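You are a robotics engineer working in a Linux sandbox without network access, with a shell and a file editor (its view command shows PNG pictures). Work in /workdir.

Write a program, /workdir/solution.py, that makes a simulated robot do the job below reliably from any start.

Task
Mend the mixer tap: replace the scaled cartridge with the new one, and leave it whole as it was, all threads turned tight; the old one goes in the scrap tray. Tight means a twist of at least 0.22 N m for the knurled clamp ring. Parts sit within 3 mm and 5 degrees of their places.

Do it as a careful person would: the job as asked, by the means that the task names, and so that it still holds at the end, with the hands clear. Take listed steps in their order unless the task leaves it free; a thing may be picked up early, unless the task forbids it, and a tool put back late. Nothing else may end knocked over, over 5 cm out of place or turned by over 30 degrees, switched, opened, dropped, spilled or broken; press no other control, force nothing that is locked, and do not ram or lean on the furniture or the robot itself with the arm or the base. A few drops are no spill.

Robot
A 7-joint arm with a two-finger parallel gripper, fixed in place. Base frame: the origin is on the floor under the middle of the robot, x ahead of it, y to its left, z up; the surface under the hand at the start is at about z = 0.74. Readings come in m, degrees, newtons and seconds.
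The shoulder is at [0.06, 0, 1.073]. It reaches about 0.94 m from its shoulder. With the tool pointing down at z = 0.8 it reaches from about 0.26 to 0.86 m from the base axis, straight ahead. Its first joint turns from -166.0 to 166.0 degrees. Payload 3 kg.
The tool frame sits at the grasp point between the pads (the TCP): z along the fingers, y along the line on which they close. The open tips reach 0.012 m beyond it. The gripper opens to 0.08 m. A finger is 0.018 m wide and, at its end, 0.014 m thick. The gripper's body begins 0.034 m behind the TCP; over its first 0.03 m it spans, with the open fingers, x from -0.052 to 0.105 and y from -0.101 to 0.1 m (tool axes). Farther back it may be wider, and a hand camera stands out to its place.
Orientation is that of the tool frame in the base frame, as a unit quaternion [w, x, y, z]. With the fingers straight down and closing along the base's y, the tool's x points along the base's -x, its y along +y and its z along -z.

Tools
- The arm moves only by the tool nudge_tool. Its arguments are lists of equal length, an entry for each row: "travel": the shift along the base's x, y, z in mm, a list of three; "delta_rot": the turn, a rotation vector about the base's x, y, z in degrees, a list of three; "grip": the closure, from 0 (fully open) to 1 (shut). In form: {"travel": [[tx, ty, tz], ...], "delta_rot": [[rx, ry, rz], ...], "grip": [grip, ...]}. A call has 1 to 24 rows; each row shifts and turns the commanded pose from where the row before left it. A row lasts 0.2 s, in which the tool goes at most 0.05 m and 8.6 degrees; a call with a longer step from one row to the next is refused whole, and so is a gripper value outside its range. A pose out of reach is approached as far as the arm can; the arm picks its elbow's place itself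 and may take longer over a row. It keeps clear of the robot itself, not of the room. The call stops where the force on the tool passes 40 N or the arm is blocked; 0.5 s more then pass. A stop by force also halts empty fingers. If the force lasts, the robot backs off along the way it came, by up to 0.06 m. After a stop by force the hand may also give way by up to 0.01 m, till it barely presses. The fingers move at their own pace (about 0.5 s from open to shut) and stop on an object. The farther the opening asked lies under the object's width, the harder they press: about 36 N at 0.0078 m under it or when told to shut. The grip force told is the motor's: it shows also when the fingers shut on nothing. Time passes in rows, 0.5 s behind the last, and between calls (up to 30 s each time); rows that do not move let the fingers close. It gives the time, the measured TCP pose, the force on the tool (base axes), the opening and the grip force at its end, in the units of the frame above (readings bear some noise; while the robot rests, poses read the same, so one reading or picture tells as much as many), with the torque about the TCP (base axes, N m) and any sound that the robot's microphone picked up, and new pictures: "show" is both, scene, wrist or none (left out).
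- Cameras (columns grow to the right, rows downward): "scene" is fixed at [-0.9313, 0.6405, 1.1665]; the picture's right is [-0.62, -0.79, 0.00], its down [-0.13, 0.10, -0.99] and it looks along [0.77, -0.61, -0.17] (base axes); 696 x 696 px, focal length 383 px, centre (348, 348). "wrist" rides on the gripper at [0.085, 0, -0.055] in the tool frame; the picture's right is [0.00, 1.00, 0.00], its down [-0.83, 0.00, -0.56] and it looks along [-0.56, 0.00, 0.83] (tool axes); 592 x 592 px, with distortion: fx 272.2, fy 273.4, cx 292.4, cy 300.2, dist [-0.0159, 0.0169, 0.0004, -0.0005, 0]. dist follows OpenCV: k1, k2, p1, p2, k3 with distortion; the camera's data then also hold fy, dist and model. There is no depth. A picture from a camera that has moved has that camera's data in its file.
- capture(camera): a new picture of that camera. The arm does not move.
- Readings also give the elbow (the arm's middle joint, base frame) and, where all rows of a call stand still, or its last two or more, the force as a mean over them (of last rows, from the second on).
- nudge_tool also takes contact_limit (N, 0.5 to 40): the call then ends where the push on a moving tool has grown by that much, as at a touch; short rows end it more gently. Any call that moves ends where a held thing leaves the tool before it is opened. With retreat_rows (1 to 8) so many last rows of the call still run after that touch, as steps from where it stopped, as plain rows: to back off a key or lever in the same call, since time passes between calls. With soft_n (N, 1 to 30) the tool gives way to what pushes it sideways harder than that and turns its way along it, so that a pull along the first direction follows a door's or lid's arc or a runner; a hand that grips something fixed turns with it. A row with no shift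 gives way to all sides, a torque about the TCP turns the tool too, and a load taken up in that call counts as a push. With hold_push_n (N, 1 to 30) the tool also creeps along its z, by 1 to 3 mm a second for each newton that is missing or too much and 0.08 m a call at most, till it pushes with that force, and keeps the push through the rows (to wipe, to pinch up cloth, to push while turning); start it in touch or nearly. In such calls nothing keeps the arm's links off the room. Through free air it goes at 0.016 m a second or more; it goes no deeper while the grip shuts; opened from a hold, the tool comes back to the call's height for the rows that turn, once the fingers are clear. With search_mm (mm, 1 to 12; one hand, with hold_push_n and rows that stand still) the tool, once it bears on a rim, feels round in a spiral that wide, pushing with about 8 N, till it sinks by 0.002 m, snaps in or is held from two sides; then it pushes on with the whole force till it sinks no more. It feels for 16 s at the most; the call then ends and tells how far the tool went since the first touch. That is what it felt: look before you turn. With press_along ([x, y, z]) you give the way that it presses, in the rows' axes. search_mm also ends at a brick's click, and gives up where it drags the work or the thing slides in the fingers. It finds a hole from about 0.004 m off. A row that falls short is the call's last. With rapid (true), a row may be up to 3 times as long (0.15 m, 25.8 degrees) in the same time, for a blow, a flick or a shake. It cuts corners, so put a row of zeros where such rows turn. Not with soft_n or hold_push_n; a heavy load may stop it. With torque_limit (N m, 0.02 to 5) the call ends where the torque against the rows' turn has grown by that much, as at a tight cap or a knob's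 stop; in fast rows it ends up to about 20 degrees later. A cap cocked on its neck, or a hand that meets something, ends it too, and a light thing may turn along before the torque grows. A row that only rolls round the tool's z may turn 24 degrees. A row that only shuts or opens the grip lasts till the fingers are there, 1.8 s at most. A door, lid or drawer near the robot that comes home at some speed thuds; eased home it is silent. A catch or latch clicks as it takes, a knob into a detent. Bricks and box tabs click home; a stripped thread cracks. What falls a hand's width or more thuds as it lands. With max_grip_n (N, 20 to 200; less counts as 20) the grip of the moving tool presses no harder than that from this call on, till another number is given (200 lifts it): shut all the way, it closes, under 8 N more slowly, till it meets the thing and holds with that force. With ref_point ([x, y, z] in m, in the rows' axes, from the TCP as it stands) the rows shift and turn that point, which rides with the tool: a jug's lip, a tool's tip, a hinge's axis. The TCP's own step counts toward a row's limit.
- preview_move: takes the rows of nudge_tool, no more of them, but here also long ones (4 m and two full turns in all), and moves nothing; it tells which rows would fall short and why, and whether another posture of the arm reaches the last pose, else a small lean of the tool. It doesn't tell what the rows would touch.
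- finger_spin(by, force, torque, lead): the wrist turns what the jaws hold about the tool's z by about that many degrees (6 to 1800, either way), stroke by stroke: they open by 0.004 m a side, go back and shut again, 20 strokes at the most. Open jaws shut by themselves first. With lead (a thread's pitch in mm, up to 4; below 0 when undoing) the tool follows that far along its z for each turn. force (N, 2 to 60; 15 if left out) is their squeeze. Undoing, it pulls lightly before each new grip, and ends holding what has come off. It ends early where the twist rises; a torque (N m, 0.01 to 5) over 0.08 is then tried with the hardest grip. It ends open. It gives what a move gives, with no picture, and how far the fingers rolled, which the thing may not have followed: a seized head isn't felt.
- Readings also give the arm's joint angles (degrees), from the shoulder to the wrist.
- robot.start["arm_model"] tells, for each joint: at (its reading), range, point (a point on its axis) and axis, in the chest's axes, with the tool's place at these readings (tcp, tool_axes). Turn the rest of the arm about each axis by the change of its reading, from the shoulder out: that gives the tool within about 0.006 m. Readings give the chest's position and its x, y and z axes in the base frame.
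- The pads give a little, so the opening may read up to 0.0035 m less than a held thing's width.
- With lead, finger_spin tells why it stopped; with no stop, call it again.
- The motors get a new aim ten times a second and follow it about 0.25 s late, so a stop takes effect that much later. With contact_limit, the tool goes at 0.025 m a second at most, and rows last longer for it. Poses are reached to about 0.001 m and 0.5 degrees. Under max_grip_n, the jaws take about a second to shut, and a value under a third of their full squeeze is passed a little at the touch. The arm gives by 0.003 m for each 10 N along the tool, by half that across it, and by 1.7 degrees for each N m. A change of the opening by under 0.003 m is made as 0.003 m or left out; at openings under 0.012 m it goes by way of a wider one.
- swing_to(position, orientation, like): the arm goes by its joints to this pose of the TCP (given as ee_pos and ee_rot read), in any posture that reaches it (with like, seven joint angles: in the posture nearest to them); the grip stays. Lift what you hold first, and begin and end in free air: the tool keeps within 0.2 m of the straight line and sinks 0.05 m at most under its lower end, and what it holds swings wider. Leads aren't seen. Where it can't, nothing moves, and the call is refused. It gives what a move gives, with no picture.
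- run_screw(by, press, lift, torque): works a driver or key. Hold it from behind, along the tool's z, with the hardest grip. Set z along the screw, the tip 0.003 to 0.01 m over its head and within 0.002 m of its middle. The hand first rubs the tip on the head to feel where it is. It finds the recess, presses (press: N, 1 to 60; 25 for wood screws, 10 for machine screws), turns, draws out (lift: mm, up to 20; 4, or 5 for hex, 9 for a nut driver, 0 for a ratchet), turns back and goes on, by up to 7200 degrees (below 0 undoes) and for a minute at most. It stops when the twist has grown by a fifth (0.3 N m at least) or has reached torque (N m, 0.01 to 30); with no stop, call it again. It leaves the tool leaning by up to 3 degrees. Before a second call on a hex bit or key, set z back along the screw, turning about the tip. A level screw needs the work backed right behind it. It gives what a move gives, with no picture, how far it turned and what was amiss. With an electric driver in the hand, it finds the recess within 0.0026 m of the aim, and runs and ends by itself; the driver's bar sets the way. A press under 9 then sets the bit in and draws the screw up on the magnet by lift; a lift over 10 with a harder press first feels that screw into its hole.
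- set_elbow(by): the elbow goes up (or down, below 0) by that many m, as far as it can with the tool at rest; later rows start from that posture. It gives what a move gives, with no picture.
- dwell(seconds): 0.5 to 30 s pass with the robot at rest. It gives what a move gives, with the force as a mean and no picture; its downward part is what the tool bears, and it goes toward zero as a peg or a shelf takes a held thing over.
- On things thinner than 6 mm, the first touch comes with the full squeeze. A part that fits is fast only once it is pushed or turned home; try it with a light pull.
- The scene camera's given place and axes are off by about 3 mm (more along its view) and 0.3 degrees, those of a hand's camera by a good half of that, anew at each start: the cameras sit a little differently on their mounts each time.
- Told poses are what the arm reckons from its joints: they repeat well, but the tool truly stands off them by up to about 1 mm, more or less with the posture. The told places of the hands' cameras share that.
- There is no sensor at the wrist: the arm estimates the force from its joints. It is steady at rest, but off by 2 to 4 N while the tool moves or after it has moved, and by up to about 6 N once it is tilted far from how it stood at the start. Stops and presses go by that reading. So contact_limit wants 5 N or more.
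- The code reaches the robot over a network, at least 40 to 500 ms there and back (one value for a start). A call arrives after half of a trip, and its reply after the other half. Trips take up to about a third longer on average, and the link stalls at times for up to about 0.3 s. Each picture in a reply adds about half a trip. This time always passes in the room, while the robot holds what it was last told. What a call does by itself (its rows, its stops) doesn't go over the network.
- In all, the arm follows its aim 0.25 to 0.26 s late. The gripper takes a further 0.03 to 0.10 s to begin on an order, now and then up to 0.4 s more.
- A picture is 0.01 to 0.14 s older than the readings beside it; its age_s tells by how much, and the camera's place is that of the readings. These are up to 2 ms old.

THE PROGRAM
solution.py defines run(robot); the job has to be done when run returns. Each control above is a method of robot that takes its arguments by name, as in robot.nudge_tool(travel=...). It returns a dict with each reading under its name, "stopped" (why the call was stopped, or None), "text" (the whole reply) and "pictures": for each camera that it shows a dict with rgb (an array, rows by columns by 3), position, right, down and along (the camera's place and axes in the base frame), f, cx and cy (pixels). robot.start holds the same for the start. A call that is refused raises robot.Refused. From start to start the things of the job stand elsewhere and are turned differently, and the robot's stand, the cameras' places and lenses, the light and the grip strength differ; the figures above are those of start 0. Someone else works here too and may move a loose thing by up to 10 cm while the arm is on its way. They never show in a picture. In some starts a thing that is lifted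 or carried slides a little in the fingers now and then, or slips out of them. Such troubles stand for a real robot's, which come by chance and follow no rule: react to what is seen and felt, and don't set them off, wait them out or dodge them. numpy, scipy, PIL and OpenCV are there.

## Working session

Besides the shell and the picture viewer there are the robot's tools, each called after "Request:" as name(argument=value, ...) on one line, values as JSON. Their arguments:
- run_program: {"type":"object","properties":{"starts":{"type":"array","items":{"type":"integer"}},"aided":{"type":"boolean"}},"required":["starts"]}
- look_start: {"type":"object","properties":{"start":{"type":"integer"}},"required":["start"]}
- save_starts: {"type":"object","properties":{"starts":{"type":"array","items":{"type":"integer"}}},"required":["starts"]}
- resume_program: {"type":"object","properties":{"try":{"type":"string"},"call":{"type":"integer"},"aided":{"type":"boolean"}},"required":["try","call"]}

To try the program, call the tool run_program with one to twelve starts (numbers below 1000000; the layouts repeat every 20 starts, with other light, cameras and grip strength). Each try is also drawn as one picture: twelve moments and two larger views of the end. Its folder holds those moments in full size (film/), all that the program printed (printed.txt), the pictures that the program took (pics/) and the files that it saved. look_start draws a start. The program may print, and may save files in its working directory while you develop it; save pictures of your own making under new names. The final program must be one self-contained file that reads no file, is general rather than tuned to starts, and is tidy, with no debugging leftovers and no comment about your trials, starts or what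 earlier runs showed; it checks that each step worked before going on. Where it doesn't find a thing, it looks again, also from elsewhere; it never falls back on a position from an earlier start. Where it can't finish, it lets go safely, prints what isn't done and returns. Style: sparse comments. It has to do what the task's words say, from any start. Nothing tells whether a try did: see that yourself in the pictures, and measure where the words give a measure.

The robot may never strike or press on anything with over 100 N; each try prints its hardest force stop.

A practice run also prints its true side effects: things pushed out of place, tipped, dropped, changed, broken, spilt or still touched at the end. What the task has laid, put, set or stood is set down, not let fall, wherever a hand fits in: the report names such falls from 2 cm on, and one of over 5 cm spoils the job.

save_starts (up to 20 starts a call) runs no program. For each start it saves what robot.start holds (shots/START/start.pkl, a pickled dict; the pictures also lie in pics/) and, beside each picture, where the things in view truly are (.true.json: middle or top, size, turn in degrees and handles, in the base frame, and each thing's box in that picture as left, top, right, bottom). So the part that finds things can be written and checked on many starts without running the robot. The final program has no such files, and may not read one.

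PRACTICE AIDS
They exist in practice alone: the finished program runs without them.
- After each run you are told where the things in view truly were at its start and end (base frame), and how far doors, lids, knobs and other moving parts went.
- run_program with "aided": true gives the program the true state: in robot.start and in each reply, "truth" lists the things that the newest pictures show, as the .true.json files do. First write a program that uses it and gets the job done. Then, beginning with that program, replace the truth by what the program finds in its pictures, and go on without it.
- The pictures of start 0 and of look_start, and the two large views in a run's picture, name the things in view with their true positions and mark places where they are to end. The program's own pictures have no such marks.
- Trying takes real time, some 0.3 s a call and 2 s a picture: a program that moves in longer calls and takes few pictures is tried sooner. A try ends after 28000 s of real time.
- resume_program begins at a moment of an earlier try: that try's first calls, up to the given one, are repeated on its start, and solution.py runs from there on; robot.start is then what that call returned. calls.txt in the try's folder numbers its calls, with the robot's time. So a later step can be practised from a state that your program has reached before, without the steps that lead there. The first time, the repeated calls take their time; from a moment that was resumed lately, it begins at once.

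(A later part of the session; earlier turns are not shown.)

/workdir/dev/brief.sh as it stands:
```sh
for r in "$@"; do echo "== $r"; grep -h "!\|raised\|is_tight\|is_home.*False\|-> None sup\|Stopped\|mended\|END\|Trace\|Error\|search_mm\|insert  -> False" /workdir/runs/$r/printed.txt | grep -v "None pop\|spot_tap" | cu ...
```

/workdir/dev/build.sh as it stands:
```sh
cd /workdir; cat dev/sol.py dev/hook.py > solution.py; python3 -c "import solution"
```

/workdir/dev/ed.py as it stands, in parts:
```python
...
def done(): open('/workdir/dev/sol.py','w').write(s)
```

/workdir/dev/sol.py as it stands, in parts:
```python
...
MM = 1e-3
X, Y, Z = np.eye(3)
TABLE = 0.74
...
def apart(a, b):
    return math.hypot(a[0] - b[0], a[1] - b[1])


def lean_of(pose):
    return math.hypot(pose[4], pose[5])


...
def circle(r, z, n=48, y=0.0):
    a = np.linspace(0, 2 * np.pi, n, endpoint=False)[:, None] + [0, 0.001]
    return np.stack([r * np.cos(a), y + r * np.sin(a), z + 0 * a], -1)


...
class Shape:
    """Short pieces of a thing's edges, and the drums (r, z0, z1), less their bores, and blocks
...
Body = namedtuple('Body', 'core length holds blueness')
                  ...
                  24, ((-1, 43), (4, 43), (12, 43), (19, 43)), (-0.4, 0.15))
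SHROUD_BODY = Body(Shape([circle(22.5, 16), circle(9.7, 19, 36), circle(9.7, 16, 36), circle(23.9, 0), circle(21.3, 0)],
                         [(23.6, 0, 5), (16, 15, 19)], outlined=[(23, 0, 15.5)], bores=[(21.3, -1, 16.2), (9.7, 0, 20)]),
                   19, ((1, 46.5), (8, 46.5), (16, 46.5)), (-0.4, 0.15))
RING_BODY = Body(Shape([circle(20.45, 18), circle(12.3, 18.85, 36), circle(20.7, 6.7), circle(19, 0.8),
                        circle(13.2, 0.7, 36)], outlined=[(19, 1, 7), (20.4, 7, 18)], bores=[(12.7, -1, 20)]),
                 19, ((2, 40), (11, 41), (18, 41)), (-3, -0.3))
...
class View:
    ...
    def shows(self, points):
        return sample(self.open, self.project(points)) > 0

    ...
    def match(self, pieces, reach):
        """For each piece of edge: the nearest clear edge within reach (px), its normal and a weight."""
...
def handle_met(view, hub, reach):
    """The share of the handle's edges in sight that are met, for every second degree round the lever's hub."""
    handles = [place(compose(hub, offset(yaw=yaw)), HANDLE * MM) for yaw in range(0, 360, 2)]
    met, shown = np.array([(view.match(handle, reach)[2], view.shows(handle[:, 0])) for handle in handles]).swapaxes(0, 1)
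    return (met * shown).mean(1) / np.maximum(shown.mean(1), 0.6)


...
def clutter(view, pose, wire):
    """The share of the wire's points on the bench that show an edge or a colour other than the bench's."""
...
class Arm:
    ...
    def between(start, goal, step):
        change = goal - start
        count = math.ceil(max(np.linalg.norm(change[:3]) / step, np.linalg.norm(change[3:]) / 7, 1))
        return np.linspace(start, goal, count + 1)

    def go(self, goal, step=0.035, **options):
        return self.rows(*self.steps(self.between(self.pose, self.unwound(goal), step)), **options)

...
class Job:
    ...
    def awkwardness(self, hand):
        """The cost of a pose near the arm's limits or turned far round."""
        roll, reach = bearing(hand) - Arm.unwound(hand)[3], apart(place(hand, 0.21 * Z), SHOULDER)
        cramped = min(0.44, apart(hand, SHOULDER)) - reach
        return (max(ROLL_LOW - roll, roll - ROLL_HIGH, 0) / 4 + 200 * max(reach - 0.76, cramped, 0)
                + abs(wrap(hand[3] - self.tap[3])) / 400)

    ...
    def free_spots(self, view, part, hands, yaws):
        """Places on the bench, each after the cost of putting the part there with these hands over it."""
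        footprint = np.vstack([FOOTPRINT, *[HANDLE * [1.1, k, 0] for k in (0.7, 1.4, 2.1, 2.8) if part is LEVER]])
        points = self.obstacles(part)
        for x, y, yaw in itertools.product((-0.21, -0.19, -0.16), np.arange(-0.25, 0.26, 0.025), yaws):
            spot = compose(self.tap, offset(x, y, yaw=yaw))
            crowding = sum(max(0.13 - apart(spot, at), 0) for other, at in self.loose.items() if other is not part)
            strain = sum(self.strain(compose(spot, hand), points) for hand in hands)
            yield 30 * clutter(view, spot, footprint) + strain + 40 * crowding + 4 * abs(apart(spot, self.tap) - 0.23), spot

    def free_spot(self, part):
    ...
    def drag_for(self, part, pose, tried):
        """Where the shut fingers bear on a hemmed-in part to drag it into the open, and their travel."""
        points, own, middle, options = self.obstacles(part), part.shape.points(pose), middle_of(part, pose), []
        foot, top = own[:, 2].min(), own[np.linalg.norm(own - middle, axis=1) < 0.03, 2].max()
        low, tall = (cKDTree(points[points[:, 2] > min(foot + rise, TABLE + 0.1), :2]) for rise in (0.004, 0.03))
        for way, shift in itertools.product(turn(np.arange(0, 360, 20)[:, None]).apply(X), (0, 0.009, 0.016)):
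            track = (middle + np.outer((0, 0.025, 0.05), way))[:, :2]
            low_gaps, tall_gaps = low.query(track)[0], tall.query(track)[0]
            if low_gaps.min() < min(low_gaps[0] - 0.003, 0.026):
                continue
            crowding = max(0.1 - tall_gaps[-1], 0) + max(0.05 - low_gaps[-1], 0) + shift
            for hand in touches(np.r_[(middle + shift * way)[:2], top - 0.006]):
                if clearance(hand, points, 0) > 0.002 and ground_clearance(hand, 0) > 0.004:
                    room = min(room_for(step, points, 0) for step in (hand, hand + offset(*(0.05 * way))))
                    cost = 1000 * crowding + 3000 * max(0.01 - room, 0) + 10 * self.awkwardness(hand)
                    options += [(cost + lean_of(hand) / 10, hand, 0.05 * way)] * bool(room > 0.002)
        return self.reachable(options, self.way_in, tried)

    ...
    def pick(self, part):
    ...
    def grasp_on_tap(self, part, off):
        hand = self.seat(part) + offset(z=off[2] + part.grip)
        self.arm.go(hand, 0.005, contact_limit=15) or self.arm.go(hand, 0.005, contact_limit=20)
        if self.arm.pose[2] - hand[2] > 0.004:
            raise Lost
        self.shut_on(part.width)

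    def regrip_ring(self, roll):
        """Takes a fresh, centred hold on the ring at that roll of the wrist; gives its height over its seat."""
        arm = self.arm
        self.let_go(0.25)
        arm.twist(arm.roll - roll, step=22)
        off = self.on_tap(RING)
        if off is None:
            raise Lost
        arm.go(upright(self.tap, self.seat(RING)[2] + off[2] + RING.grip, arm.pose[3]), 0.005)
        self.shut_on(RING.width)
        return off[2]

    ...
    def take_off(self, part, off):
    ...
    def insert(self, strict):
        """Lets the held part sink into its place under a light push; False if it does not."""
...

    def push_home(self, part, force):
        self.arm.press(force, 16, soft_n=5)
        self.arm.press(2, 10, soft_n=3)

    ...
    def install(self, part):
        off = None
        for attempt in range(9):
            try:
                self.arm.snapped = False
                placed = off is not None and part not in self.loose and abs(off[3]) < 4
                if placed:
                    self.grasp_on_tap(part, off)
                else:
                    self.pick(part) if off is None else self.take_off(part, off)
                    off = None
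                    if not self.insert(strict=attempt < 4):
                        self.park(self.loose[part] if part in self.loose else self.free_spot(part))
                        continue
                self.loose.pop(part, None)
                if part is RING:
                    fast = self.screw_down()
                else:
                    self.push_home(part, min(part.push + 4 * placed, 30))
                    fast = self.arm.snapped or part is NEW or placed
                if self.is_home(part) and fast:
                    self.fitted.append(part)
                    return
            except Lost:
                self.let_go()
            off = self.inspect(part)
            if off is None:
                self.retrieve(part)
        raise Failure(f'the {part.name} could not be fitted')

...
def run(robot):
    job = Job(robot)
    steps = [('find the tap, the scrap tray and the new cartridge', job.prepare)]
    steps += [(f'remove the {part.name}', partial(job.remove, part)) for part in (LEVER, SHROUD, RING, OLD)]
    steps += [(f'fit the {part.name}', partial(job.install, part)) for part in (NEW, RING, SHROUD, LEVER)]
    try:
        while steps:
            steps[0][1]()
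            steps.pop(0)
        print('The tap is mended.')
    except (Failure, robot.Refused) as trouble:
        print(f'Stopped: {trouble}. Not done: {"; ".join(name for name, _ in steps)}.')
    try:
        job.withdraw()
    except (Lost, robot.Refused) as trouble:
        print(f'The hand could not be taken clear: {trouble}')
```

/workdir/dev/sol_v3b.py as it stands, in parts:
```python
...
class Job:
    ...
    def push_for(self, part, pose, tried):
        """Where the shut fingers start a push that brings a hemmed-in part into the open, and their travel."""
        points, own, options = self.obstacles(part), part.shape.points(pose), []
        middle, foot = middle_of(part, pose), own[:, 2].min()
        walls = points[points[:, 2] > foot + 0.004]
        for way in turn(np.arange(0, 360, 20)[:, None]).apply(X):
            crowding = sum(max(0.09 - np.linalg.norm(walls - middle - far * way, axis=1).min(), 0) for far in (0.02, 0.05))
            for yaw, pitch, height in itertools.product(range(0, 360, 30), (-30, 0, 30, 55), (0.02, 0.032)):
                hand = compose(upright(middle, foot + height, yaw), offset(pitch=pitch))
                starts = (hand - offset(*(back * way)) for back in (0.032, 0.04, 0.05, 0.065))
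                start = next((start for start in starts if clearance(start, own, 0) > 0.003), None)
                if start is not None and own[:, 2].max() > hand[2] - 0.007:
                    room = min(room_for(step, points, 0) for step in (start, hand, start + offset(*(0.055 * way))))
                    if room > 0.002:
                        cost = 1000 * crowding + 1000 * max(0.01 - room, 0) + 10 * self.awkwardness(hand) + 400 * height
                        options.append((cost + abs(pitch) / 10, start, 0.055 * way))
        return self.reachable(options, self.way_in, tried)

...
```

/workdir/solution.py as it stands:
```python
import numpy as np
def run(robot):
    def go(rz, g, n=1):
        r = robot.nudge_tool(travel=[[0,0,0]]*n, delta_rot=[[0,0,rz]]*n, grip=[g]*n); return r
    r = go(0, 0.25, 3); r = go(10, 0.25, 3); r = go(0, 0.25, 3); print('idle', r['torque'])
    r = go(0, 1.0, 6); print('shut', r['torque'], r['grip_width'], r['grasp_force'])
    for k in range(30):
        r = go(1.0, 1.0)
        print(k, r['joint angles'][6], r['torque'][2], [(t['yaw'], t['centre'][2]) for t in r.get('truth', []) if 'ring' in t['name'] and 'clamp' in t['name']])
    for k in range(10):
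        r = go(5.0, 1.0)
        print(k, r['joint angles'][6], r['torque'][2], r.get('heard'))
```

```bash
cd /workdir && cat > /tmp/e.py <<'EOF'
import sys; sys.path.insert(0,'dev'); from ed import *
rep("X, Y, Z = np.eye(3)", "X, _, Z = np.eye(3)")
between("SHROUD_BODY = Body(", "RING_BODY = ", '''SHROUD_BODY = Body(Shape([circle(22.5, 16), circle(9.7, 19, 36), circle(9.7, 16, 36), circle(23.9, 0), circle(21.3, 0)],
                         [(23.6, 0, 5), (16, 15, 19)], outlined=[(23, 0, 15.5)],
                         bores=[(21.3, -1, 16.2), (9.7, 0, 20)]),
                   19, ((1, 46.5), (8, 46.5), (16, 46.5)), (-0.4, 0.15))
''')
rep('''    met, shown = np.array([(view.match(handle, reach)[2], view.shows(handle[:, 0])) for handle in handles]).swapaxes(0, 1)
''', '''    met = np.array([view.match(handle, reach)[2] for handle in handles])
    shown = np.array([view.shows(handle[:, 0]) for handle in handles])
''')
rep('''            yield 30 * clutter(view, spot, footprint) + strain + 40 * crowding + 4 * abs(apart(spot, self.tap) - 0.23), spot
''', '''            detour = abs(apart(spot, self.tap) - 0.23)
            yield 30 * clutter(view, spot, footprint) + strain + 40 * crowding + 4 * detour, spot
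''')
rep("def push_home(self, part, force):", "def push_home(self, force):")
rep("self.push_home(part, min(", "self.push_home(min(")
rep('''        self.arm.go(hand, 0.005, contact_limit=15) or self.arm.go(hand, 0.005, contact_limit=20)
''', '''        if not self.arm.go(hand, 0.005, contact_limit=15):
            self.arm.go(hand, 0.005, contact_limit=20)
''')
rep('''                    self.pick(part) if off is None else self.take_off(part, off)
''', '''                    if off is None:
                        self.pick(part)
                    else:
                        self.take_off(part, off)
''')
rep('''                    cost = 1000 * crowding + 3000 * max(0.01 - room, 0) + 10 * self.awkwardness(hand)
                    options += [(cost + lean_of(hand) / 10, hand, 0.05 * way)] * bool(room > 0.002)
''', '''                    if room > 0.002:
                        cost = 1000 * crowding + 3000 * max(0.01 - room, 0) + 10 * self.awkwardness(hand)
                        options.append((cost + lean_of(hand) / 10, hand, 0.05 * way))
''')
rep("    except (Failure, robot.Refused) as trouble:\n        print(f'Stopped", "    except Exception as trouble:\n        print(f'Stopped")
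done()
EOF
python3 /tmp/e.py; awk 'length>120{print FILENAME": "FNR": "length": "$0}' dev/sol.py; tail -22 dev/sol.py; grep -n "push_home" dev/hook.py dev/x4.py
```

```text
            with suppress(Failure, Lost):
                self.set_down(self.free_spot(self.part), TABLE)
        self.let_go()
        self.arm.lift(max(TABLE + 0.3 - self.arm.pose[2], 0.01))


def run(robot):
    job = Job(robot)
    steps = [('find the tap, the scrap tray and the new cartridge', job.prepare)]
    steps += [(f'remove the {part.name}', partial(job.remove, part)) for part in (LEVER, SHROUD, RING, OLD)]
    steps += [(f'fit the {part.name}', partial(job.install, part)) for part in (NEW, RING, SHROUD, LEVER)]
    try:
        while steps:
            steps[0][1]()
            steps.pop(0)
        print('The tap is mended.')
    except Exception as trouble:
        print(f'Stopped: {trouble}. Not done: {"; ".join(name for name, _ in steps)}.')
    try:
        job.withdraw()
    except (Lost, robot.Refused) as trouble:
        print(f'The hand could not be taken clear: {trouble}')
```

```bash
cd /workdir && sh dev/build.sh
```

```text
(no output)
```

Request:
run_program(starts=[36,37,38,39,40,41,42,43,44,45,46,47])

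```text
start 36: the program ran to its end; ended at 700 s after 336 calls; force stops 0; side effects: none; picture: runs/032_start36/film.png
truly, at the start (base frame, m): new cartridge middle [0.487, 0.425, 0.778], turned -125.0 degrees; mixer shroud middle [0.687, 0.284, 0.858], turned -45.0 degrees; mixer lever middle [0.663, 0.26, 0.883], turned -45.0 degrees; scrap tray top [0.844, 0.062, 0.744], turned -65.0 degrees
truly, at the end (base frame, m): mixer shroud middle [0.687, 0.284, 0.858], turned -48.0 degrees; mixer lever middle [0.663, 0.26, 0.883], turned -45.0 degrees; scaled cartridge middle [0.82, 0.058, 0.778], turned -86.0 degrees; scrap tray top [0.844, 0.062, 0.744], turned -65.0 degrees; mixer tap body middle [0.669, 0.266, 0.794], turned -45.0 degrees; mixer tap leaflet middle [0.827, 0.462, 0.873], turned -53.0 degrees; spare parts tray middle [0.52, 0.451, 0.745], turned -32.0 degrees; scrap tray middle [0.844, 0.062, 0.755], turned -65.0 degrees

start 37: the program ran to its end; ended at 474 s after 291 calls; force stops 0; side effects: none; picture: runs/032_start37/film.png
truly, at the start (base frame, m): new cartridge middle [0.391, 0.41, 0.774], turned -31.0 degrees; mixer shroud middle [0.652, 0.32, 0.858], turned -45.0 degrees; mixer lever middle [0.627, 0.295, 0.883], turned -45.0 degrees; scrap tray top [0.765, 0.124, 0.744], turned -47.0 degrees; mixer tap body middle [0.633, 0.301, 0.794], turned -45.0 degrees
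truly, at the end (base frame, m): mixer shroud middle [0.652, 0.32, 0.858], turned -43.0 degrees; mixer lever middle [0.627, 0.295, 0.883], turned -46.0 degrees; scaled cartridge middle [0.742, 0.12, 0.778], turned -88.0 degrees; scrap tray top [0.765, 0.124, 0.744], turned -47.0 degrees; mixer tap body middle [0.633, 0.301, 0.794], turned -46.0 degrees; mixer tap leaflet middle [0.82, 0.459, 0.873], turned -35.0 degrees; scrap tray middle [0.765, 0.124, 0.755], turned -47.0 degrees; spare parts tray middle [0.436, 0.486, 0.745], turned -48.0 degrees

start 38: the program ran to its end; ended at 572 s after 353 calls; force stops 0; side effects: none; picture: runs/032_start38/film.png
truly, at the start (base frame, m): new cartridge middle [0.459, 0.391, 0.778], turned -51.0 degrees; mixer shroud middle [0.687, 0.214, 0.858], turned -45.0 degrees; mixer lever middle [0.663, 0.189, 0.883], turned -45.0 degrees; scrap tray top [0.844, 0.054, 0.744], turned -49.0 degrees; spare parts tray middle [0.474, 0.347, 0.745], turned -30.0 degrees; mixer tap body middle [0.669, 0.195, 0.794], turned -45.0 degrees
truly, at the end (base frame, m): mixer shroud middle [0.687, 0.214, 0.858], turned -24.0 degrees; mixer lever middle [0.662, 0.189, 0.883], turned -45.0 degrees; scaled cartridge middle [0.819, 0.051, 0.778], turned -86.0 degrees; scrap tray top [0.844, 0.054, 0.744], turned -49.0 degrees; mixer tap body middle [0.668, 0.195, 0.794], turned -45.0 degrees; mixer tap leaflet middle [0.803, 0.406, 0.873], turned -37.0 degrees; scrap tray middle [0.844, 0.054, 0.755], turned -49.0 degrees; spare parts tray middle [0.474, 0.347, 0.745], turned -30.0 degrees

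start 39: the program ran to its end; ended at 572 s after 321 calls; force stops 0; side effects: none; picture: runs/032_start39/film.png
truly, at the start (base frame, m): new cartridge middle [0.453, 0.391, 0.778], turned 59.0 degrees; mixer shroud middle [0.687, 0.284, 0.858], turned -45.0 degrees; mixer lever middle [0.663, 0.26, 0.883], turned -45.0 degrees; scrap tray top [0.787, 0.025, 0.744], turned -69.0 degrees
truly, at the end (base frame, m): mixer shroud middle [0.687, 0.284, 0.858], turned -42.0 degrees; mixer lever middle [0.662, 0.259, 0.883], turned -45.0 degrees; scaled cartridge middle [0.763, 0.022, 0.778], turned -87.0 degrees; scrap tray top [0.787, 0.025, 0.744], turned -69.0 degrees; mixer tap body middle [0.668, 0.265, 0.794], turned -45.0 degrees; mixer tap leaflet middle [0.892, 0.419, 0.873], turned -56.0 degrees; scrap tray middle [0.787, 0.025, 0.755], turned -69.0 degrees; spare parts tray middle [0.426, 0.417, 0.745], turned -14.0 degrees

start 40: the program ran to its end; ended at 522 s after 290 calls; force stops 0; side effects: none; picture: runs/032_start40/film.png
truly, at the start (base frame, m): new cartridge middle [0.387, 0.384, 0.774], turned 45.0 degrees; mixer shroud middle [0.652, 0.32, 0.858], turned -45.0 degrees; mixer lever middle [0.627, 0.295, 0.883], turned -45.0 degrees; scrap tray top [0.807, 0.099, 0.744], turned -54.0 degrees; spare parts tray middle [0.479, 0.482, 0.745], turned -42.0 degrees; mixer tap body middle [0.633, 0.301, 0.794], turned -45.0 degrees
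truly, at the end (base frame, m): mixer shroud middle [0.652, 0.32, 0.858], turned -43.0 degrees; mixer lever middle [0.627, 0.295, 0.883], turned -45.0 degrees; scaled cartridge middle [0.783, 0.095, 0.778], turned -83.0 degrees; scrap tray top [0.807, 0.099, 0.744], turned -54.0 degrees; mixer tap body middle [0.633, 0.301, 0.794], turned -45.0 degrees; mixer tap leaflet middle [0.782, 0.511, 0.873], turned -61.0 degrees; spare parts tray middle [0.479, 0.482, 0.745], turned -42.0 degrees; scrap tray middle [0.807, 0.099, 0.755], turned -54.0 degrees

start 41: the program ran to its end; ended at 486 s after 314 calls; force stops 0; side effects: none; picture: runs/032_start41/film.png
truly, at the start (base frame, m): new cartridge middle [0.057, 0.608, 0.778], turned -30.0 degrees; mixer lever middle [0.285, 0.652, 0.883], turned 0.0 degrees; scrap tray top [0.507, 0.677, 0.744], turned -25.0 degrees
truly, at the end (base frame, m): mixer shroud middle [0.286, 0.687, 0.858], turned 0.0 degrees; mixer lever middle [0.286, 0.652, 0.883], turned 0.0 degrees; scaled cartridge middle [0.493, 0.656, 0.778], turned -33.0 degrees; scrap tray top [0.507, 0.677, 0.744], turned -25.0 degrees; mixer tap body middle [0.286, 0.66, 0.794], turned 0.0 degrees; mixer tap leaflet middle [0.249, 0.914, 0.873], turned 8.0 degrees; scrap tray middle [0.507, 0.677, 0.755], turned -25.0 degrees; spare parts tray middle [0.024, 0.606, 0.745], turned -11.0 degrees

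start 42: the program ran to its end; ended at 564 s after 294 calls; force stops 0; side effects: none; picture: runs/032_start42/film.png
truly, at the start (base frame, m): new cartridge middle [0.434, 0.491, 0.778], turned -156.0 degrees; mixer shroud middle [0.617, 0.355, 0.858], turned -45.0 degrees; mixer lever middle [0.592, 0.33, 0.883], turned -45.0 degrees; scrap tray top [0.777, 0.141, 0.744], turned -14.0 degrees
truly, at the end (base frame, m): mixer shroud middle [0.617, 0.355, 0.858], turned -43.0 degrees; mixer lever middle [0.592, 0.33, 0.883], turned -45.0 degrees; scaled cartridge middle [0.753, 0.134, 0.778], turned -79.0 degrees; scrap tray top [0.777, 0.141, 0.744], turned -14.0 degrees; mixer tap body middle [0.598, 0.336, 0.794], turned -45.0 degrees; mixer tap leaflet middle [0.746, 0.551, 0.873], turned -55.0 degrees; spare parts tray middle [0.407, 0.497, 0.745], turned -64.0 degrees; scrap tray middle [0.777, 0.141, 0.755], turned -14.0 degrees

start 43: the program ran to its end; ended at 479 s after 303 calls; force stops 1, the hardest at 40 N; side effects: none; picture: runs/032_start43/film.png
truly, at the start (base frame, m): new cartridge middle [0.435, 0.377, 0.778], turned 116.0 degrees; mixer shroud middle [0.652, 0.249, 0.858], turned -45.0 degrees; mixer lever middle [0.627, 0.224, 0.883], turned -45.0 degrees; scrap tray top [0.8, 0.04, 0.744], turned -21.0 degrees; spare parts tray middle [0.422, 0.347, 0.745], turned -70.0 degrees
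truly, at the end (base frame, m): mixer shroud middle [0.652, 0.249, 0.858], turned -41.0 degrees; mixer lever middle [0.627, 0.224, 0.883], turned -45.0 degrees; scaled cartridge middle [0.776, 0.038, 0.778], turned -87.0 degrees; scrap tray top [0.8, 0.04, 0.744], turned -21.0 degrees; mixer tap body middle [0.633, 0.23, 0.794], turned -45.0 degrees; mixer tap leaflet middle [0.857, 0.376, 0.873], turned -47.0 degrees; spare parts tray middle [0.422, 0.347, 0.745], turned -70.0 degrees; scrap tray middle [0.8, 0.04, 0.755], turned -21.0 degrees

start 44: the program ran to its end; ended at 532 s after 291 calls; force stops 0; side effects: none; picture: runs/032_start44/film.png
truly, at the start (base frame, m): new cartridge middle [0.025, 0.396, 0.774], turned 131.0 degrees; mixer shroud middle [0.335, 0.537, 0.858], turned 0.0 degrees; mixer lever middle [0.335, 0.502, 0.883], turned 0.0 degrees; scrap tray top [0.582, 0.482, 0.744], turned -28.0 degrees
truly, at the end (base frame, m): mixer shroud middle [0.335, 0.537, 0.858], turned 0.0 degrees; mixer lever middle [0.335, 0.502, 0.883], turned -1.0 degrees; scaled cartridge middle [0.565, 0.465, 0.778], turned -47.0 degrees; scrap tray top [0.582, 0.482, 0.744], turned -28.0 degrees; mixer tap body middle [0.335, 0.51, 0.794], turned 0.0 degrees; mixer tap leaflet middle [0.39, 0.749, 0.873], turned 6.0 degrees; scrap tray middle [0.582, 0.482, 0.755], turned -28.0 degrees; spare parts tray middle [0.073, 0.506, 0.745], turned 17.0 degrees

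start 45: the program ran to its end; ended at 594 s after 297 calls; force stops 0; side effects: none; picture: runs/032_start45/film.png
truly, at the start (base frame, m): new cartridge middle [0.363, -0.316, 0.778], turned 166.0 degrees; mixer shroud middle [0.213, -0.617, 0.858], turned -135.0 degrees; mixer lever middle [0.189, -0.592, 0.883], turned -135.0 degrees; scrap tray top [0.004, -0.722, 0.744], turned -110.0 degrees; spare parts tray middle [0.326, -0.345, 0.745], turned -159.0 degrees; mixer tap body middle [0.195, -0.598, 0.794], turned -135.0 degrees
truly, at the end (base frame, m): mixer shroud middle [0.21, -0.616, 0.858], turned -142.0 degrees; mixer lever middle [0.187, -0.589, 0.883], turned -139.0 degrees; scaled cartridge middle [0.003, -0.694, 0.778], turned 175.0 degrees; scrap tray top [0.004, -0.722, 0.744], turned -110.0 degrees; mixer tap body middle [0.192, -0.596, 0.794], turned -138.0 degrees; mixer tap leaflet middle [0.364, -0.783, 0.873], turned -143.0 degrees; scrap tray middle [0.004, -0.722, 0.755], turned -110.0 degrees; spare parts tray middle [0.326, -0.345, 0.745], turned -159.0 degrees

start 46: the program ran to its end; ended at 572 s after 332 calls; force stops 0; side effects: none; picture: runs/032_start46/film.png
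truly, at the start (base frame, m): new cartridge middle [0.419, 0.265, 0.778], turned 136.0 degrees; mixer shroud middle [0.687, 0.143, 0.858], turned -45.0 degrees; mixer lever middle [0.663, 0.118, 0.883], turned -45.0 degrees; scrap tray top [0.8, -0.061, 0.744], turned -48.0 degrees
truly, at the end (base frame, m): mixer shroud middle [0.687, 0.143, 0.858], turned -48.0 degrees; mixer lever middle [0.663, 0.118, 0.883], turned -44.0 degrees; scaled cartridge middle [0.776, -0.061, 0.778], turned -94.0 degrees; scrap tray top [0.8, -0.061, 0.744], turned -48.0 degrees; mixer tap body middle [0.669, 0.124, 0.794], turned -45.0 degrees; mixer tap leaflet middle [0.867, 0.251, 0.873], turned -35.0 degrees; scrap tray middle [0.8, -0.061, 0.755], turned -48.0 degrees; spare parts tray middle [0.456, 0.27, 0.745], turned -71.0 degrees

start 47: the program ran to its end; ended at 553 s after 297 calls; force stops 0; side effects: none; picture: runs/032_start47/film.png
truly, at the start (base frame, m): new cartridge middle [0.305, 0.477, 0.774], turned 35.0 degrees; mixer shroud middle [0.617, 0.284, 0.858], turned -45.0 degrees; mixer lever middle [0.592, 0.26, 0.883], turned -45.0 degrees; scrap tray top [0.715, 0.028, 0.744], turned -61.0 degrees; scrap tray middle [0.715, 0.028, 0.755], turned -61.0 degrees
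truly, at the end (base frame, m): mixer shroud middle [0.617, 0.284, 0.858], turned -90.0 degrees; mixer lever middle [0.592, 0.26, 0.883], turned -45.0 degrees; scaled cartridge middle [0.691, 0.025, 0.778], turned -85.0 degrees; scrap tray top [0.715, 0.028, 0.744], turned -61.0 degrees; mixer tap body middle [0.598, 0.266, 0.794], turned -45.0 degrees; mixer tap leaflet middle [0.782, 0.445, 0.873], turned -61.0 degrees; spare parts tray middle [0.396, 0.4, 0.745], turned -44.0 degrees; scrap tray middle [0.715, 0.028, 0.755], turned -61.0 degrees
```

```bash
cd /workdir; sh dev/brief.sh $(ls runs | grep ^032) | grep -v "None snap\|None click"
```

```text
== 032_start36
 227.5   ! stopped in row 7: the held thing left the tool; the commanded pose is  thud  [634.7 251.7 890.0 y149.4 0.1 -0.4] [-1.9, 0.6, 1.5]
 227.5   set_down raised Lost() w 0.0
 227.5  park raised Lost() w 0.0
 240.7  on_tap clamp ring -> None sup 0.45 #31 tap [687.9 284.6 740.9 y45.2 0.0 0.0]
 570.0   ! stopped in row 19: the torque grew by the amount asked; the commanded  None  [686.9 284.9 863.0 y5.8 0.2 0.0] [-0.9, 3.1, 0.2]
 579.0   is_tight 0.0500 -> True [0.82, 0.48, 0.46, 0.26, 0.14, 0.06, 0.76, 0.57]
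The tap is mended.
END t=700 pics=92
== 032_start37
 281.5   refit clamp ring [681.7 -4.4 738.7 y0.0 0.0 0.0] -> None sup 0.04 #46
 375.3   ! stopped in row 18: the torque grew by the amount asked; the commanded  None  [651.5 320.1 861.5 y19.9 -0.7 -0.0] [-4.0, 0.6, 1.0]
 381.9   is_tight -0.0600 -> True [0.62, 0.45, 0.33, 0.2, -0.13, -0.09, 0.73, 0.6]
The tap is mended.
END t=474 pics=77
== 032_start38
 395.7   ! stopped in row 18: the torque grew by the amount asked; the commanded  None  [686.1 213.7 860.2 y12.6 0.4 -0.1] [-1.9, -0.9, -3.0]
 401.8   is_tight -0.0200 -> True [0.19, 0.06, 0.5, 0.63, 0.72, 0.77, 0.42, 0.42]
 423.2   ! stopped in row 6: the held thing left the tool; the commanded pose is  None  [549.9 183.8 832.5 y41.9 -0.1 -0.0] [0.9, -0.7, -2.7]
 423.2   align raised Lost() w 0.0
 423.2  insert raised Lost() w 0.0
 428.9  on_tap shroud -> None sup 0.32 #66 tap [685.6 213.2 739.5 y44.9 0.0 0.0]
The tap is mended.
END t=572 pics=95
== 032_start39
 315.1  is_home new cartridge -> False 
 434.9   ! stopped in row 17: the torque grew by the amount asked; the commanded  None  [688.1 284.9 863.2 y6.2 0.1 -0.2] [-0.5, -3.4, 0.8]
 442.9   is_tight 0.0700 -> False [0.06, -0.03, 0.18, 0.18, 0.19, 0.14, 0.01, -0.05]
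 455.3   ! stopped in row 17: the torque grew by the amount asked; the commanded  None  [686.8 284.4 861.7 y27.3 0.1 -0.2] [-0.5, 1.9, -0.7]
 463.4   is_tight 0.0750 -> True [0.54, 0.62, 0.49, 0.28, 0.12, 0.01, 0.68, 0.47]
The tap is mended.
END t=572 pics=82
== 032_start40
 290.2   ! stopped in row 4: it sank and bears again, or is held from two sides;  None  [650.9 318.7 862.1 y44.7 1.4 -1.8] [-1.1, 2.8, 1.9]
 290.2   press 10 4 search_mm=3 -> None F [-1.1, 2.8, 1.9] [0.3 -0.0 70.6 y0.1 0.1 -0.3]
 350.8   press 10 4 search_mm=3 -> None F [-4.5, -4.8, 10.7] [0.1 -0.2 105.3 y-1.7 -0.3 -0.5]
 415.5   ! stopped in row 18: the torque grew by the amount asked; the commanded  None  [651.9 319.5 861.9 y14.4 0.0 -0.1] [-2.0, 2.5, 2.4]
 422.5   is_tight 0.0000 -> True [0.04, 0.24, 0.59, 0.79, 0.76, 0.4, 0.19, 0.1]
The tap is mended.
END t=522 pics=76
== 032_start41
 333.0   ! stopped in row 12: the torque grew by the amount asked; the commanded  None  [285.7 686.2 865.2 y142.3 -0.1 -0.2] [1.1, -0.2, -1.5]
 375.3   is_tight 0.1950 -> False [0.17, 0.18, 0.26, 0.16, 0.21, 0.17, 0.26, 0.25]
 383.7   ! stopped in row 3: the torque grew by the amount asked; the commanded p None  [285.2 686.1 861.4 y249.5 -0.0 0.0] [1.3, 0.0, -0.1]
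 390.0   is_tight 0.1800 -> True [0.34, 1.17, 0.91, 0.54, 0.57, 0.16, 0.26, 1.16]
The tap is mended.
END t=486 pics=81
== 032_start42
 441.0   ! stopped in row 17: the torque grew by the amount asked; the commanded  None  [615.4 354.4 861.4 y17.2 0.0 -0.2] [-1.1, -2.3, 0.1]
 449.5   is_tight -0.0700 -> True [-0.11, 0.33, 0.65, 0.75, 0.71, 0.42, 0.31, 0.04]
The tap is mended.
END t=564 pics=78
== 032_start43
 269.6  ! stopped in row 1: the force on the tool passed its limit at 40 N (the  None  [650.8 247.9 861.4 y44.4 1.8 -1.6] [1.4, -1.4, 0.4]
 272.1  is_home new cartridge -> False 
 380.0   ! stopped in row 19: the torque grew by the amount asked; the commanded  None  [652.5 249.0 861.6 y-13.6 0.1 0.2] [1.4, -0.6, 0.4]
 386.1   is_tight -0.0900 -> True [0.5, 0.3, 0.29, 0.26, 0.17, -0.19, 0.34, 0.49]
The tap is mended.
END t=479 pics=79
== 032_start44
 408.5   ! stopped in row 18: the torque grew by the amount asked; the commanded  None  [336.5 537.3 861.8 y49.5 0.4 0.0] [-1.3, -0.1, 0.4]
 417.0   is_tight -0.0100 -> True [0.6, 0.56, 0.41, 0.23, 0.17, 0.01, -0.17, 0.59]
The tap is mended.
END t=532 pics=77
== 032_start45
 335.3   ! stopped in row 4: it sank and bears again, or is held from two sides;  None  [214.2 -616.7 862.5 y-45.5 -1.1 -1.0] [-2.0, 1.8, 0.7]
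 335.3   press 10 4 search_mm=3 -> None F [-2.0, 1.8, 0.7] [2.1 0.6 69.6 y-360.2 0.2 0.2]
 462.7   ! stopped in row 18: the torque grew by the amount asked; the commanded  None  [209.8 -616.7 860.4 y-90.3 0.0 0.2] [0.8, 4.3, 0.7]
 471.7   is_tight -0.0900 -> True [0.82, 0.82, 0.31, 0.51, 0.24, 0.04, 0.09, 0.73]
The tap is mended.
END t=594 pics=79
== 032_start46
 297.9   ! stopped in row 4: it sank and bears again, or is held from two sides;  None  [686.5 142.6 861.4 y41.2 2.1 -0.9] [1.0, 0.9, -0.3]
 297.9   press 10 4 search_mm=3 -> None F [1.0, 0.9, -0.3] [0.7 -0.1 70.1 y-358.6 0.0 -0.6]
 362.1   press 10 4 search_mm=3 -> None F [9.8, 3.5, 1.9] [-0.3 -0.3 105.1 y0.0 0.1 -0.5]
 420.2   is_tight 0.0500 -> False [0.11, 0.06, 0.07, 0.06, 0.0, 0.05, 0.05, 0.07]
 432.4   ! stopped in row 15: the torque grew by the amount asked; the commanded  None  [687.1 143.8 861.4 y26.5 0.0 -0.0] [-2.2, -1.1, 1.4]
 439.6   is_tight 0.0400 -> True [0.59, 0.57, 0.43, 0.25, 0.18, -0.11, 0.75, 0.64]
 510.0   ! stopped in row 8: the force on the tool changed by as much as was aske None  [463.9 96.5 766.9 y-15.2 -0.4 0.3] [-1.1, 0.4, 2.9]
 510.9   refit lever [464.0 96.3 740.4 y344.8 0.0 0.0] -> None sup 0.07 #75
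The tap is mended.
END t=572 pics=87
== 032_start47
 315.3   ! stopped in row 4: it sank and bears again, or is held from two sides;  None  [617.8 285.1 862.8 y44.2 1.2 -1.1] [-1.5, -2.1, -0.4]
 315.3   press 10 4 search_mm=3 -> None F [-1.5, -2.1, -0.4] [1.7 -0.8 70.4 y0.1 -0.2 0.3]
 434.4   ! stopped in row 17: the torque grew by the amount asked; the commanded  None  [616.3 283.7 862.2 y38.3 0.3 0.2] [-3.8, -1.4, 0.7]
 442.3   is_tight 0.0800 -> True [0.15, 0.13, 0.33, 0.67, 0.56, 0.54, 0.52, 0.42]
The tap is mended.
END t=553 pics=79
```

```bash
cd /workdir && awk '$1>235 && $1<300' runs/032_start43/printed.txt | cut -c1-200; echo; awk '$1>285 && $1<345' runs/032_start39/printed.txt | cut -c1-200; echo; grep -h "tap \[\|calibrate\|twist\|press\|install\|remove" runs/032_start45/printed.txt | cut -c1-160
```

```text
 235.6   refit new cartridge [434.8 376.3 747.3 y-155.1 0.0 0.0] -> [435.3 376.9 743.4 y-154.2 0.0 0.0] sup 0.75 #38
 239.4   refit new cartridge [435.3 376.9 743.4 y-154.2 0.0 0.0] -> [435.6 377.2 743.7 y-154.0 0.0 0.0] sup 0.68 #39
 240.7   shut_on 0.0240 -> None w 0.0240 gf 28.7
 242.4   measure_held view -> None [-0.7 0.1 -51.0 y-359.2 -0.2 1.5]sup 0.77 #40 w 0.0240
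 242.4  insert  strict=True
 242.4   follow 89 93 97 101 105 109 113 117 122 126 130 134 138 142 146 150 154 177 177 177 177 177 178 183 183 far 253 turn -161
 248.6   measure_held view -> None [0.5 -0.4 -51.1 y-359.4 -0.4 1.8]sup 0.75 #41 w 0.0240
 251.3   measure_held view -> None [0.3 -0.3 -51.3 y-359.2 -0.4 1.9]sup 0.79 #42 w 0.0240
 254.2   measure_held view -> None [0.6 -0.4 -51.4 y-359.4 -0.4 2.2]sup 0.78 #43 w 0.0240
 256.9   measure_held view -> None [0.4 0.0 -51.4 y-359.2 -0.4 2.1]sup 0.78 #44 w 0.0240
 256.9   align True -> True miss [0.2 0.3 -0.3 y-359.9 -0.1 -0.1]
 262.4   press 7 24 soft_n=5 -> None F [-0.7, -2.3, 5.8] [-0.2 0.1 70.6 y-360.0 -0.3 -0.1]
 262.4  insert  -> True 
 266.2  press 12 16 soft_n=5 -> None F [-2.9, -3.0, 11.6] [-0.1 0.1 70.6 y-360.0 -0.4 -0.1]
 268.8  press 2 10 soft_n=3 -> None F [5.2, -0.6, 1.5] [-0.3 0.4 70.8 y-359.9 -0.3 -0.3]
 269.6  ! stopped in row 1: the force on the tool passed its limit at 40 N (the  None  [650.8 247.9 861.4 y44.4 1.8 -1.6] [1.4, -1.4, 0.4]
 272.1  on_tap new cartridge -> [-0.3 0.2 1.1 y-0.6 -0.1 -0.2] sup 0.65 #45 tap [652.9 248.8 739.5 y45.1 0.0 0.0]
 272.1  is_home new cartridge -> False 
 275.7  on_tap new cartridge -> [-0.2 0.1 0.7 y-0.8 -0.1 -0.1] sup 0.67 #46 tap [652.7 249.0 739.5 y45.2 0.0 0.0]
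 279.4  shut_on 0.0240 -> None w 0.0240 gf 29.4
 283.2  press 16 16 soft_n=5 -> None F [0.0, -3.4, 15.2] [0.1 0.1 70.4 y-359.0 -0.7 1.9]
 285.7  press 2 10 soft_n=3 -> None F [1.6, -1.7, 3.3] [-0.8 0.1 70.5 y-359.0 -0.8 2.2]
 289.2  on_tap new cartridge -> [-0.4 0.3 0.4 y-0.6 -0.1 -0.1] sup 0.70 #47 tap [652.9 248.7 739.5 y45.0 0.0 0.0]
 289.2  is_home new cartridge -> True 
 289.2 install clamp ring
 289.2  pick clamp ring
 293.5   spot_part clamp ring [683.2 -76.2 739.4 y0.0 0.0 0.0] 0.1400 -> [683.6 -76.5 739.9 y0.0 0.0 0.0] sup 0.45 #48
 293.5   grasp_for view clamp ring -> [683.6 -76.5 760.9 y50.0 0.0 0.0] 
 297.6   refit clamp ring [683.6 -76.5 739.9 y0.0 0.0 0.0] -> [683.3 -76.1 739.5 y0.0 0.0 0.0] sup 0.80 #49

 286.8   measure_held view -> None [-1.1 0.7 -51.1 y0.7 0.1 1.8]sup 0.73 #42 w 0.0239
 290.4   measure_held view -> None [-0.8 0.8 -50.8 y0.9 0.1 1.8]sup 0.73 #43 w 0.0239
 293.9   measure_held view -> None [-1.1 0.6 -50.4 y0.9 0.1 1.8]sup 0.74 #44 w 0.0239
 297.5   measure_held view -> None [-0.9 0.8 -50.6 y0.8 0.0 1.9]sup 0.74 #45 w 0.0239
 297.5   align True -> True miss [0.2 0.3 0.0 y0.3 0.0 -0.2]
 303.4   press 7 24 soft_n=5 -> None F [0.0, -2.9, 7.1] [0.1 -0.5 70.9 y0.3 0.1 -0.1]
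 303.4  insert  -> True 
 307.4  press 12 16 soft_n=5 -> None F [-1.7, -3.5, 10.5] [0.1 -0.5 70.9 y0.3 0.1 -0.1]
 310.2  press 2 10 soft_n=3 -> None F [1.9, -0.5, 0.5] [0.0 -0.3 70.9 y0.3 0.2 0.1]
 315.1  on_tap new cartridge -> [-0.3 -0.1 1.1 y0.3 0.0 -0.2] sup 0.68 #46 tap [686.6 285.3 739.8 y45.1 0.0 0.0]
 315.1  is_home new cartridge -> False 
 319.5  on_tap new cartridge -> [-0.2 -0.1 0.9 y0.3 0.0 -0.1] sup 0.68 #47 tap [686.9 285.1 739.8 y45.0 0.0 0.0]
 323.9  shut_on 0.0240 -> None w 0.0239 gf 27.9
 327.9  press 16 16 soft_n=5 -> None F [-1.6, -2.2, 14.9] [0.5 0.3 71.6 y0.8 0.2 1.7]
 330.6  press 2 10 soft_n=3 -> None F [0.7, -1.2, 2.0] [-0.2 0.7 71.7 y0.8 0.2 1.8]
 335.3  on_tap new cartridge -> [-0.1 0.2 0.2 y0.6 -0.1 -0.1] sup 0.65 #48 tap [686.6 285.1 739.8 y45.1 0.0 0.0]
 335.3  is_home new cartridge -> True 
 335.3 install clamp ring
 335.3  pick clamp ring
 339.5   spot_part clamp ring [519.6 155.1 740.1 y0.0 0.0 0.0] 0.1400 -> [520.0 154.4 746.9 y0.0 0.0 0.0] sup 0.31 #49
 339.5   grasp_for view clamp ring -> [520.0 154.4 767.9 y70.0 0.0 0.0] 
 344.6   refit clamp ring [520.0 154.4 746.9 y0.0 0.0 0.0] -> [520.4 154.6 740.7 y0.0 0.0 0.0] sup 0.77 #50

  46.4 calibrate  -> None [212.4 -616.1 739.4 y314.9 0.0 0.0] mount [0.7 2.4 -1.2 y0.1 -0.0 -0.0]
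  63.0 remove lever
  71.9  on_tap lever -> [0.4 0.0 -0.2 y0.2 -0.0 -0.0] sup 0.79 #15 tap [212.2 -616.3 739.4 y314.9 0.0 0.0]
  91.7   press 4 8 -> None F [-0.7, -0.5, 3.6] [-189.7 124.1 -0.1 y-420.1 -0.2 -0.4]
  96.9 remove shroud
 108.6  on_tap shroud -> [-0.0 -0.2 0.2 y0.0 0.0 -0.1] sup 0.74 #20 tap [212.2 -616.2 739.4 y315.0 0.0 0.0]
 127.6   press 4 8 -> None F [-1.9, -0.8, 3.8] [-190.1 -24.8 -0.5 y-360.2 -0.2 0.3]
 132.7 remove clamp ring
 143.2  on_tap clamp ring -> [0.1 0.0 0.1 y0.0 0.1 0.2] sup 0.75 #25 tap [212.0 -616.1 739.4 y314.9 0.0 0.0]
 150.7   on_tap clamp ring -> [-0.0 -0.5 -0.4 y0.0 0.3 -0.4] sup 0.60 #26 tap [212.4 -616.0 739.4 y314.9 0.0 0.0]
 159.6   twist 273 of 273 F [1.4, -1.7, 1.4] T 0.02
 165.4   on_tap clamp ring -> [0.5 0.6 1.2 y0.0 -0.5 0.2] sup 0.67 #27 tap [212.5 -616.2 739.4 y315.0 0.0 0.0]
 174.1   twist 261 of 261 F [1.7, 1.0, 2.3] T -0.12
 179.9   on_tap clamp ring -> [0.5 0.6 2.5 y0.0 -0.5 0.2] sup 0.67 #28 tap [212.5 -616.2 739.4 y315.0 0.0 0.0]
 188.4   twist 261 of 261 F [2.3, 1.6, 1.7] T 0.03
 196.9   on_tap clamp ring -> [0.5 0.6 3.6 y0.0 -0.4 0.2] sup 0.68 #29 tap [212.2 -616.0 739.4 y314.9 0.0 0.0]
 205.4   twist 262 of 262 F [1.5, -1.2, 2.9] T -0.08
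 213.9   on_tap clamp ring -> [0.4 0.5 4.7 y-0.0 -0.5 0.2] sup 0.70 #30 tap [212.4 -616.2 739.4 y314.9 0.0 0.0]
 222.0   twist 262 of 262 F [1.1, -2.5, 0.0] T 0.02
 239.4   press 4 8 -> None F [0.0, -0.5, 1.4] [-210.1 -251.2 0.1 y-360.1 -0.0 -1.4]
 244.5 remove old cartridge
 252.3  on_tap old cartridge -> [-0.3 0.1 1.0 y0.9 -0.0 -0.1] sup 0.55 #34 tap [212.2 -616.2 739.4 y314.9 0.0 0.0]
 275.5   press 4 8 -> None F [-1.0, 1.1, 3.4] [-92.5 -204.5 2.8 y-410.0 1.7 0.8]
 282.4 install new cartridge
 323.5   press 7 24 soft_n=5 -> None F [-0.2, -0.5, 0.0] [0.2 -0.6 78.6 y-359.9 0.1 0.2]
 335.3   press 10 4 search_mm=3 -> None F [-2.0, 1.8, 0.7] [2.1 0.6 69.6 y-360.2 0.2 0.2]
 339.4  press 12 16 soft_n=5 -> None F [-2.2, 3.2, 11.3] [2.4 0.1 69.4 y-360.2 0.1 -0.2]
 342.3  press 2 10 soft_n=3 -> None F [-1.3, 1.1, 2.6] [1.6 0.5 69.6 y-360.2 0.1 0.2]
 347.3  on_tap new cartridge -> [-0.2 0.1 0.1 y-0.5 -0.1 -0.1] sup 0.59 #46 tap [212.1 -616.5 739.4 y314.8 0.0 0.0]
 347.3 install clamp ring
 390.2   press 7 14 soft_n=5 -> None F [-0.5, 2.2, 6.6] [0.4 -0.3 105.0 y0.1 -0.3 -0.2]
 395.7   on_tap clamp ring -> [0.9 0.1 3.8 y0.0 0.2 0.6] sup 0.67 #55 tap [211.9 -615.4 739.4 y314.8 0.0 0.0]
 404.0   twist -232 of -231 F [5.1, -3.6, -0.1] T -0.07
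 410.1   on_tap clamp ring -> [0.1 -0.3 3.1 y0.0 0.1 0.2] sup 0.68 #56 tap [212.8 -616.2 739.4 y314.7 0.0 0.0]
 420.5   twist -226 of -226 F [-1.0, -0.4, 0.7] T -0.16
 426.5   on_tap clamp ring -> [0.7 0.2 1.8 y0.0 0.1 0.5] sup 0.63 #57 tap [211.9 -615.3 739.4 y314.7 0.0 0.0]
 435.0   twist -225 of -225 F [2.4, -8.6, -0.1] T -0.12
 440.9   on_tap clamp ring -> [0.2 0.5 0.6 y0.0 -0.2 -0.1] sup 0.64 #58 tap [211.8 -615.3 739.4 y314.7 0.0 0.0]
 448.9   twist -225 of -225 F [2.1, -7.5, -0.3] T -0.05
 455.0   on_tap clamp ring -> [0.1 0.5 -0.4 y0.0 -0.2 -0.2] sup 0.64 #59 tap [211.9 -615.3 739.4 y314.8 0.0 0.0]
 462.7   twist -198 of -225 F [0.8, 4.3, 0.7] T -0.6
 479.1  on_tap clamp ring -> [0.3 -0.1 -0.2 y0.0 0.1 0.2] sup 0.77 #60 tap [208.8 -615.3 739.4 y311.4 0.0 0.0]
 479.1 install shroud
 528.8   press 7 14 soft_n=5 -> None F [-0.8, 0.9, 4.5] [0.4 -0.5 108.5 y0.1 0.0 -0.2]
 533.0  press 26 16 soft_n=5 -> None F [-0.4, 5.2, 25.4] [0.6 -0.1 106.6 y-0.0 0.0 -0.7]
 535.9  press 2 10 soft_n=3 -> None F [-0.5, 0.1, 2.3] [0.5 -0.0 106.7 y-0.0 -0.1 -0.2]
 540.8  on_tap shroud -> [0.2 -0.2 -0.1 y0.0 -0.0 0.0] sup 0.72 #71 tap [208.5 -615.1 739.4 y311.3 0.0 0.0]
 540.8 install lever
 578.4   press 7 14 soft_n=5 -> None F [-0.7, -1.2, 5.0] [0.4 0.1 129.0 y-0.2 0.2 0.2]
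 582.5  press 28 16 soft_n=5 -> None F [-1.4, 1.9, 26.5] [0.6 0.2 127.7 y-0.3 -0.0 -0.0]
 585.5  press 2 10 soft_n=3 -> None F [0.6, -4.3, -0.6] [0.6 0.2 127.7 y-0.3 -0.0 -0.0]
 590.5  on_tap lever -> [0.5 -0.1 -0.3 y-0.1 -0.0 0.0] sup 0.83 #79 tap [209.0 -615.0 739.4 y311.4 0.0 0.0]
```

```bash
cd /workdir && awk '$2>452 && $2<476' runs/032_start45/calls.txt; cat > solution.py <<'EOF'
import numpy as np
def run(robot):
    def go(rz, g, n=1):
        return robot.nudge_tool(travel=[[0,0,0]]*n, delta_rot=[[0,0,rz]]*n, grip=[g]*n, show='both')
    def say(k, r): print(k, r['joint angles'][6], r['torque'][2], r['wrist_force'], r['grasp_force'], [(t['name'][:9], t['yaw'], t['centre']) for t in r.get('truth', []) if 'clamp' in t['name'] or 'body' in t['name']])
    say('start', go(0, 1.0))
    for k in range(8): say(k, go(-5.0, 1.0))
EOF
```

```text
214 453.9 s nudge_tool
215 455.0 s nudge_tool
216 456.4 s nudge_tool
217 458.2 s nudge_tool
218 462.7 s nudge_tool
219 463.8 s nudge_tool
220 464.9 s nudge_tool
221 466.1 s nudge_tool
222 467.2 s nudge_tool
223 468.3 s nudge_tool
224 469.4 s nudge_tool
225 470.5 s nudge_tool
226 471.7 s nudge_tool
227 473.1 s nudge_tool
228 474.4 s nudge_tool
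```

Request:
resume_program(try="032_start45", call=218, aided=true)

```text
start 45: the program ran to its end; ended at 476 s after 9 calls; force stops 0; side effects: bt ring is still touched; picture: runs/033_start45/film.png
truly, at the start (base frame, m): new cartridge middle [0.363, -0.316, 0.778], turned 166.0 degrees; mixer shroud middle [0.213, -0.617, 0.858], turned -135.0 degrees; mixer lever middle [0.189, -0.592, 0.883], turned -135.0 degrees; scrap tray top [0.004, -0.722, 0.744], turned -110.0 degrees; spare parts tray middle [0.326, -0.345, 0.745], turned -159.0 degrees; mixer tap body middle [0.195, -0.598, 0.794], turned -135.0 degrees
truly, at the end (base frame, m): new cartridge middle [0.209, -0.615, 0.845], turned -139.0 degrees; knurled clamp ring middle [0.21, -0.616, 0.85], turned -65.0 degrees; mixer shroud middle [0.061, -0.5, 0.749], turned -135.0 degrees; mixer lever middle [0.176, -0.361, 0.755], turned 165.0 degrees; scaled cartridge middle [0.003, -0.694, 0.778], turned 175.0 degrees; scrap tray top [0.004, -0.722, 0.744], turned -110.0 degrees; mixer tap body middle [0.192, -0.596, 0.794], turned -138.0 degrees; mixer tap leaflet middle [0.364, -0.783, 0.873], turned -143.0 degrees; scrap tray middle [0.004, -0.722, 0.755], turned -110.0 degrees; spare parts tray middle [0.326, -0.345, 0.745], turned -159.0 degrees
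start 13.8 -0.38 [1.7, 4.5, 0.6] 40.8 [('knurled c', -61.0, [0.21, -0.616, 0.85]), ('mixer tap', -138.0, [0.192, -0.596, 0.794])]
0 16.5 0.61 [-0.3, 0.4, 0.0] 40.8 [('knurled c', -62.0, [0.21, -0.616, 0.85]), ('mixer tap', -138.0, [0.192, -0.596, 0.794])]
1 20.9 0.72 [-0.8, 0.0, -0.9] 40.3 [('knurled c', -64.0, [0.21, -0.616, 0.85]), ('mixer tap', -138.0, [0.192, -0.596, 0.794])]
2 25.8 0.56 [-3.3, -1.2, -0.1] 41.0 [('knurled c', -65.0, [0.21, -0.616, 0.85]), ('mixer tap', -138.0, [0.192, -0.596, 0.794])]
3 30.8 0.52 [-2.4, -1.6, 0.7] 41.1 [('knurled c', -65.0, [0.21, -0.616, 0.85]), ('mixer tap', -138.0, [0.192, -0.596, 0.794])]
4 35.2 0.46 [-2.6, 0.0, 0.4] 41.7 [('knurled c', -65.0, [0.21, -0.616, 0.85]), ('mixer tap', -138.0, [0.192, -0.596, 0.794])]
5 40.1 0.07 [-3.0, 1.3, 0.6] 41.0 [('knurled c', -65.0, [0.21, -0.616, 0.85]), ('mixer tap', -138.0, [0.192, -0.596, 0.794])]
6 44.5 0.23 [-3.7, 3.4, 1.0] 40.9 [('knurled c', -65.0, [0.21, -0.616, 0.85]), ('mixer tap', -138.0, [0.192, -0.596, 0.794])]
7 48.0 0.73 [-5.5, 0.9, -0.3] 40.9 [('knurled c', -65.0, [0.21, -0.616, 0.85]), ('mixer tap', -138.0, [0.192, -0.596, 0.794])]
```

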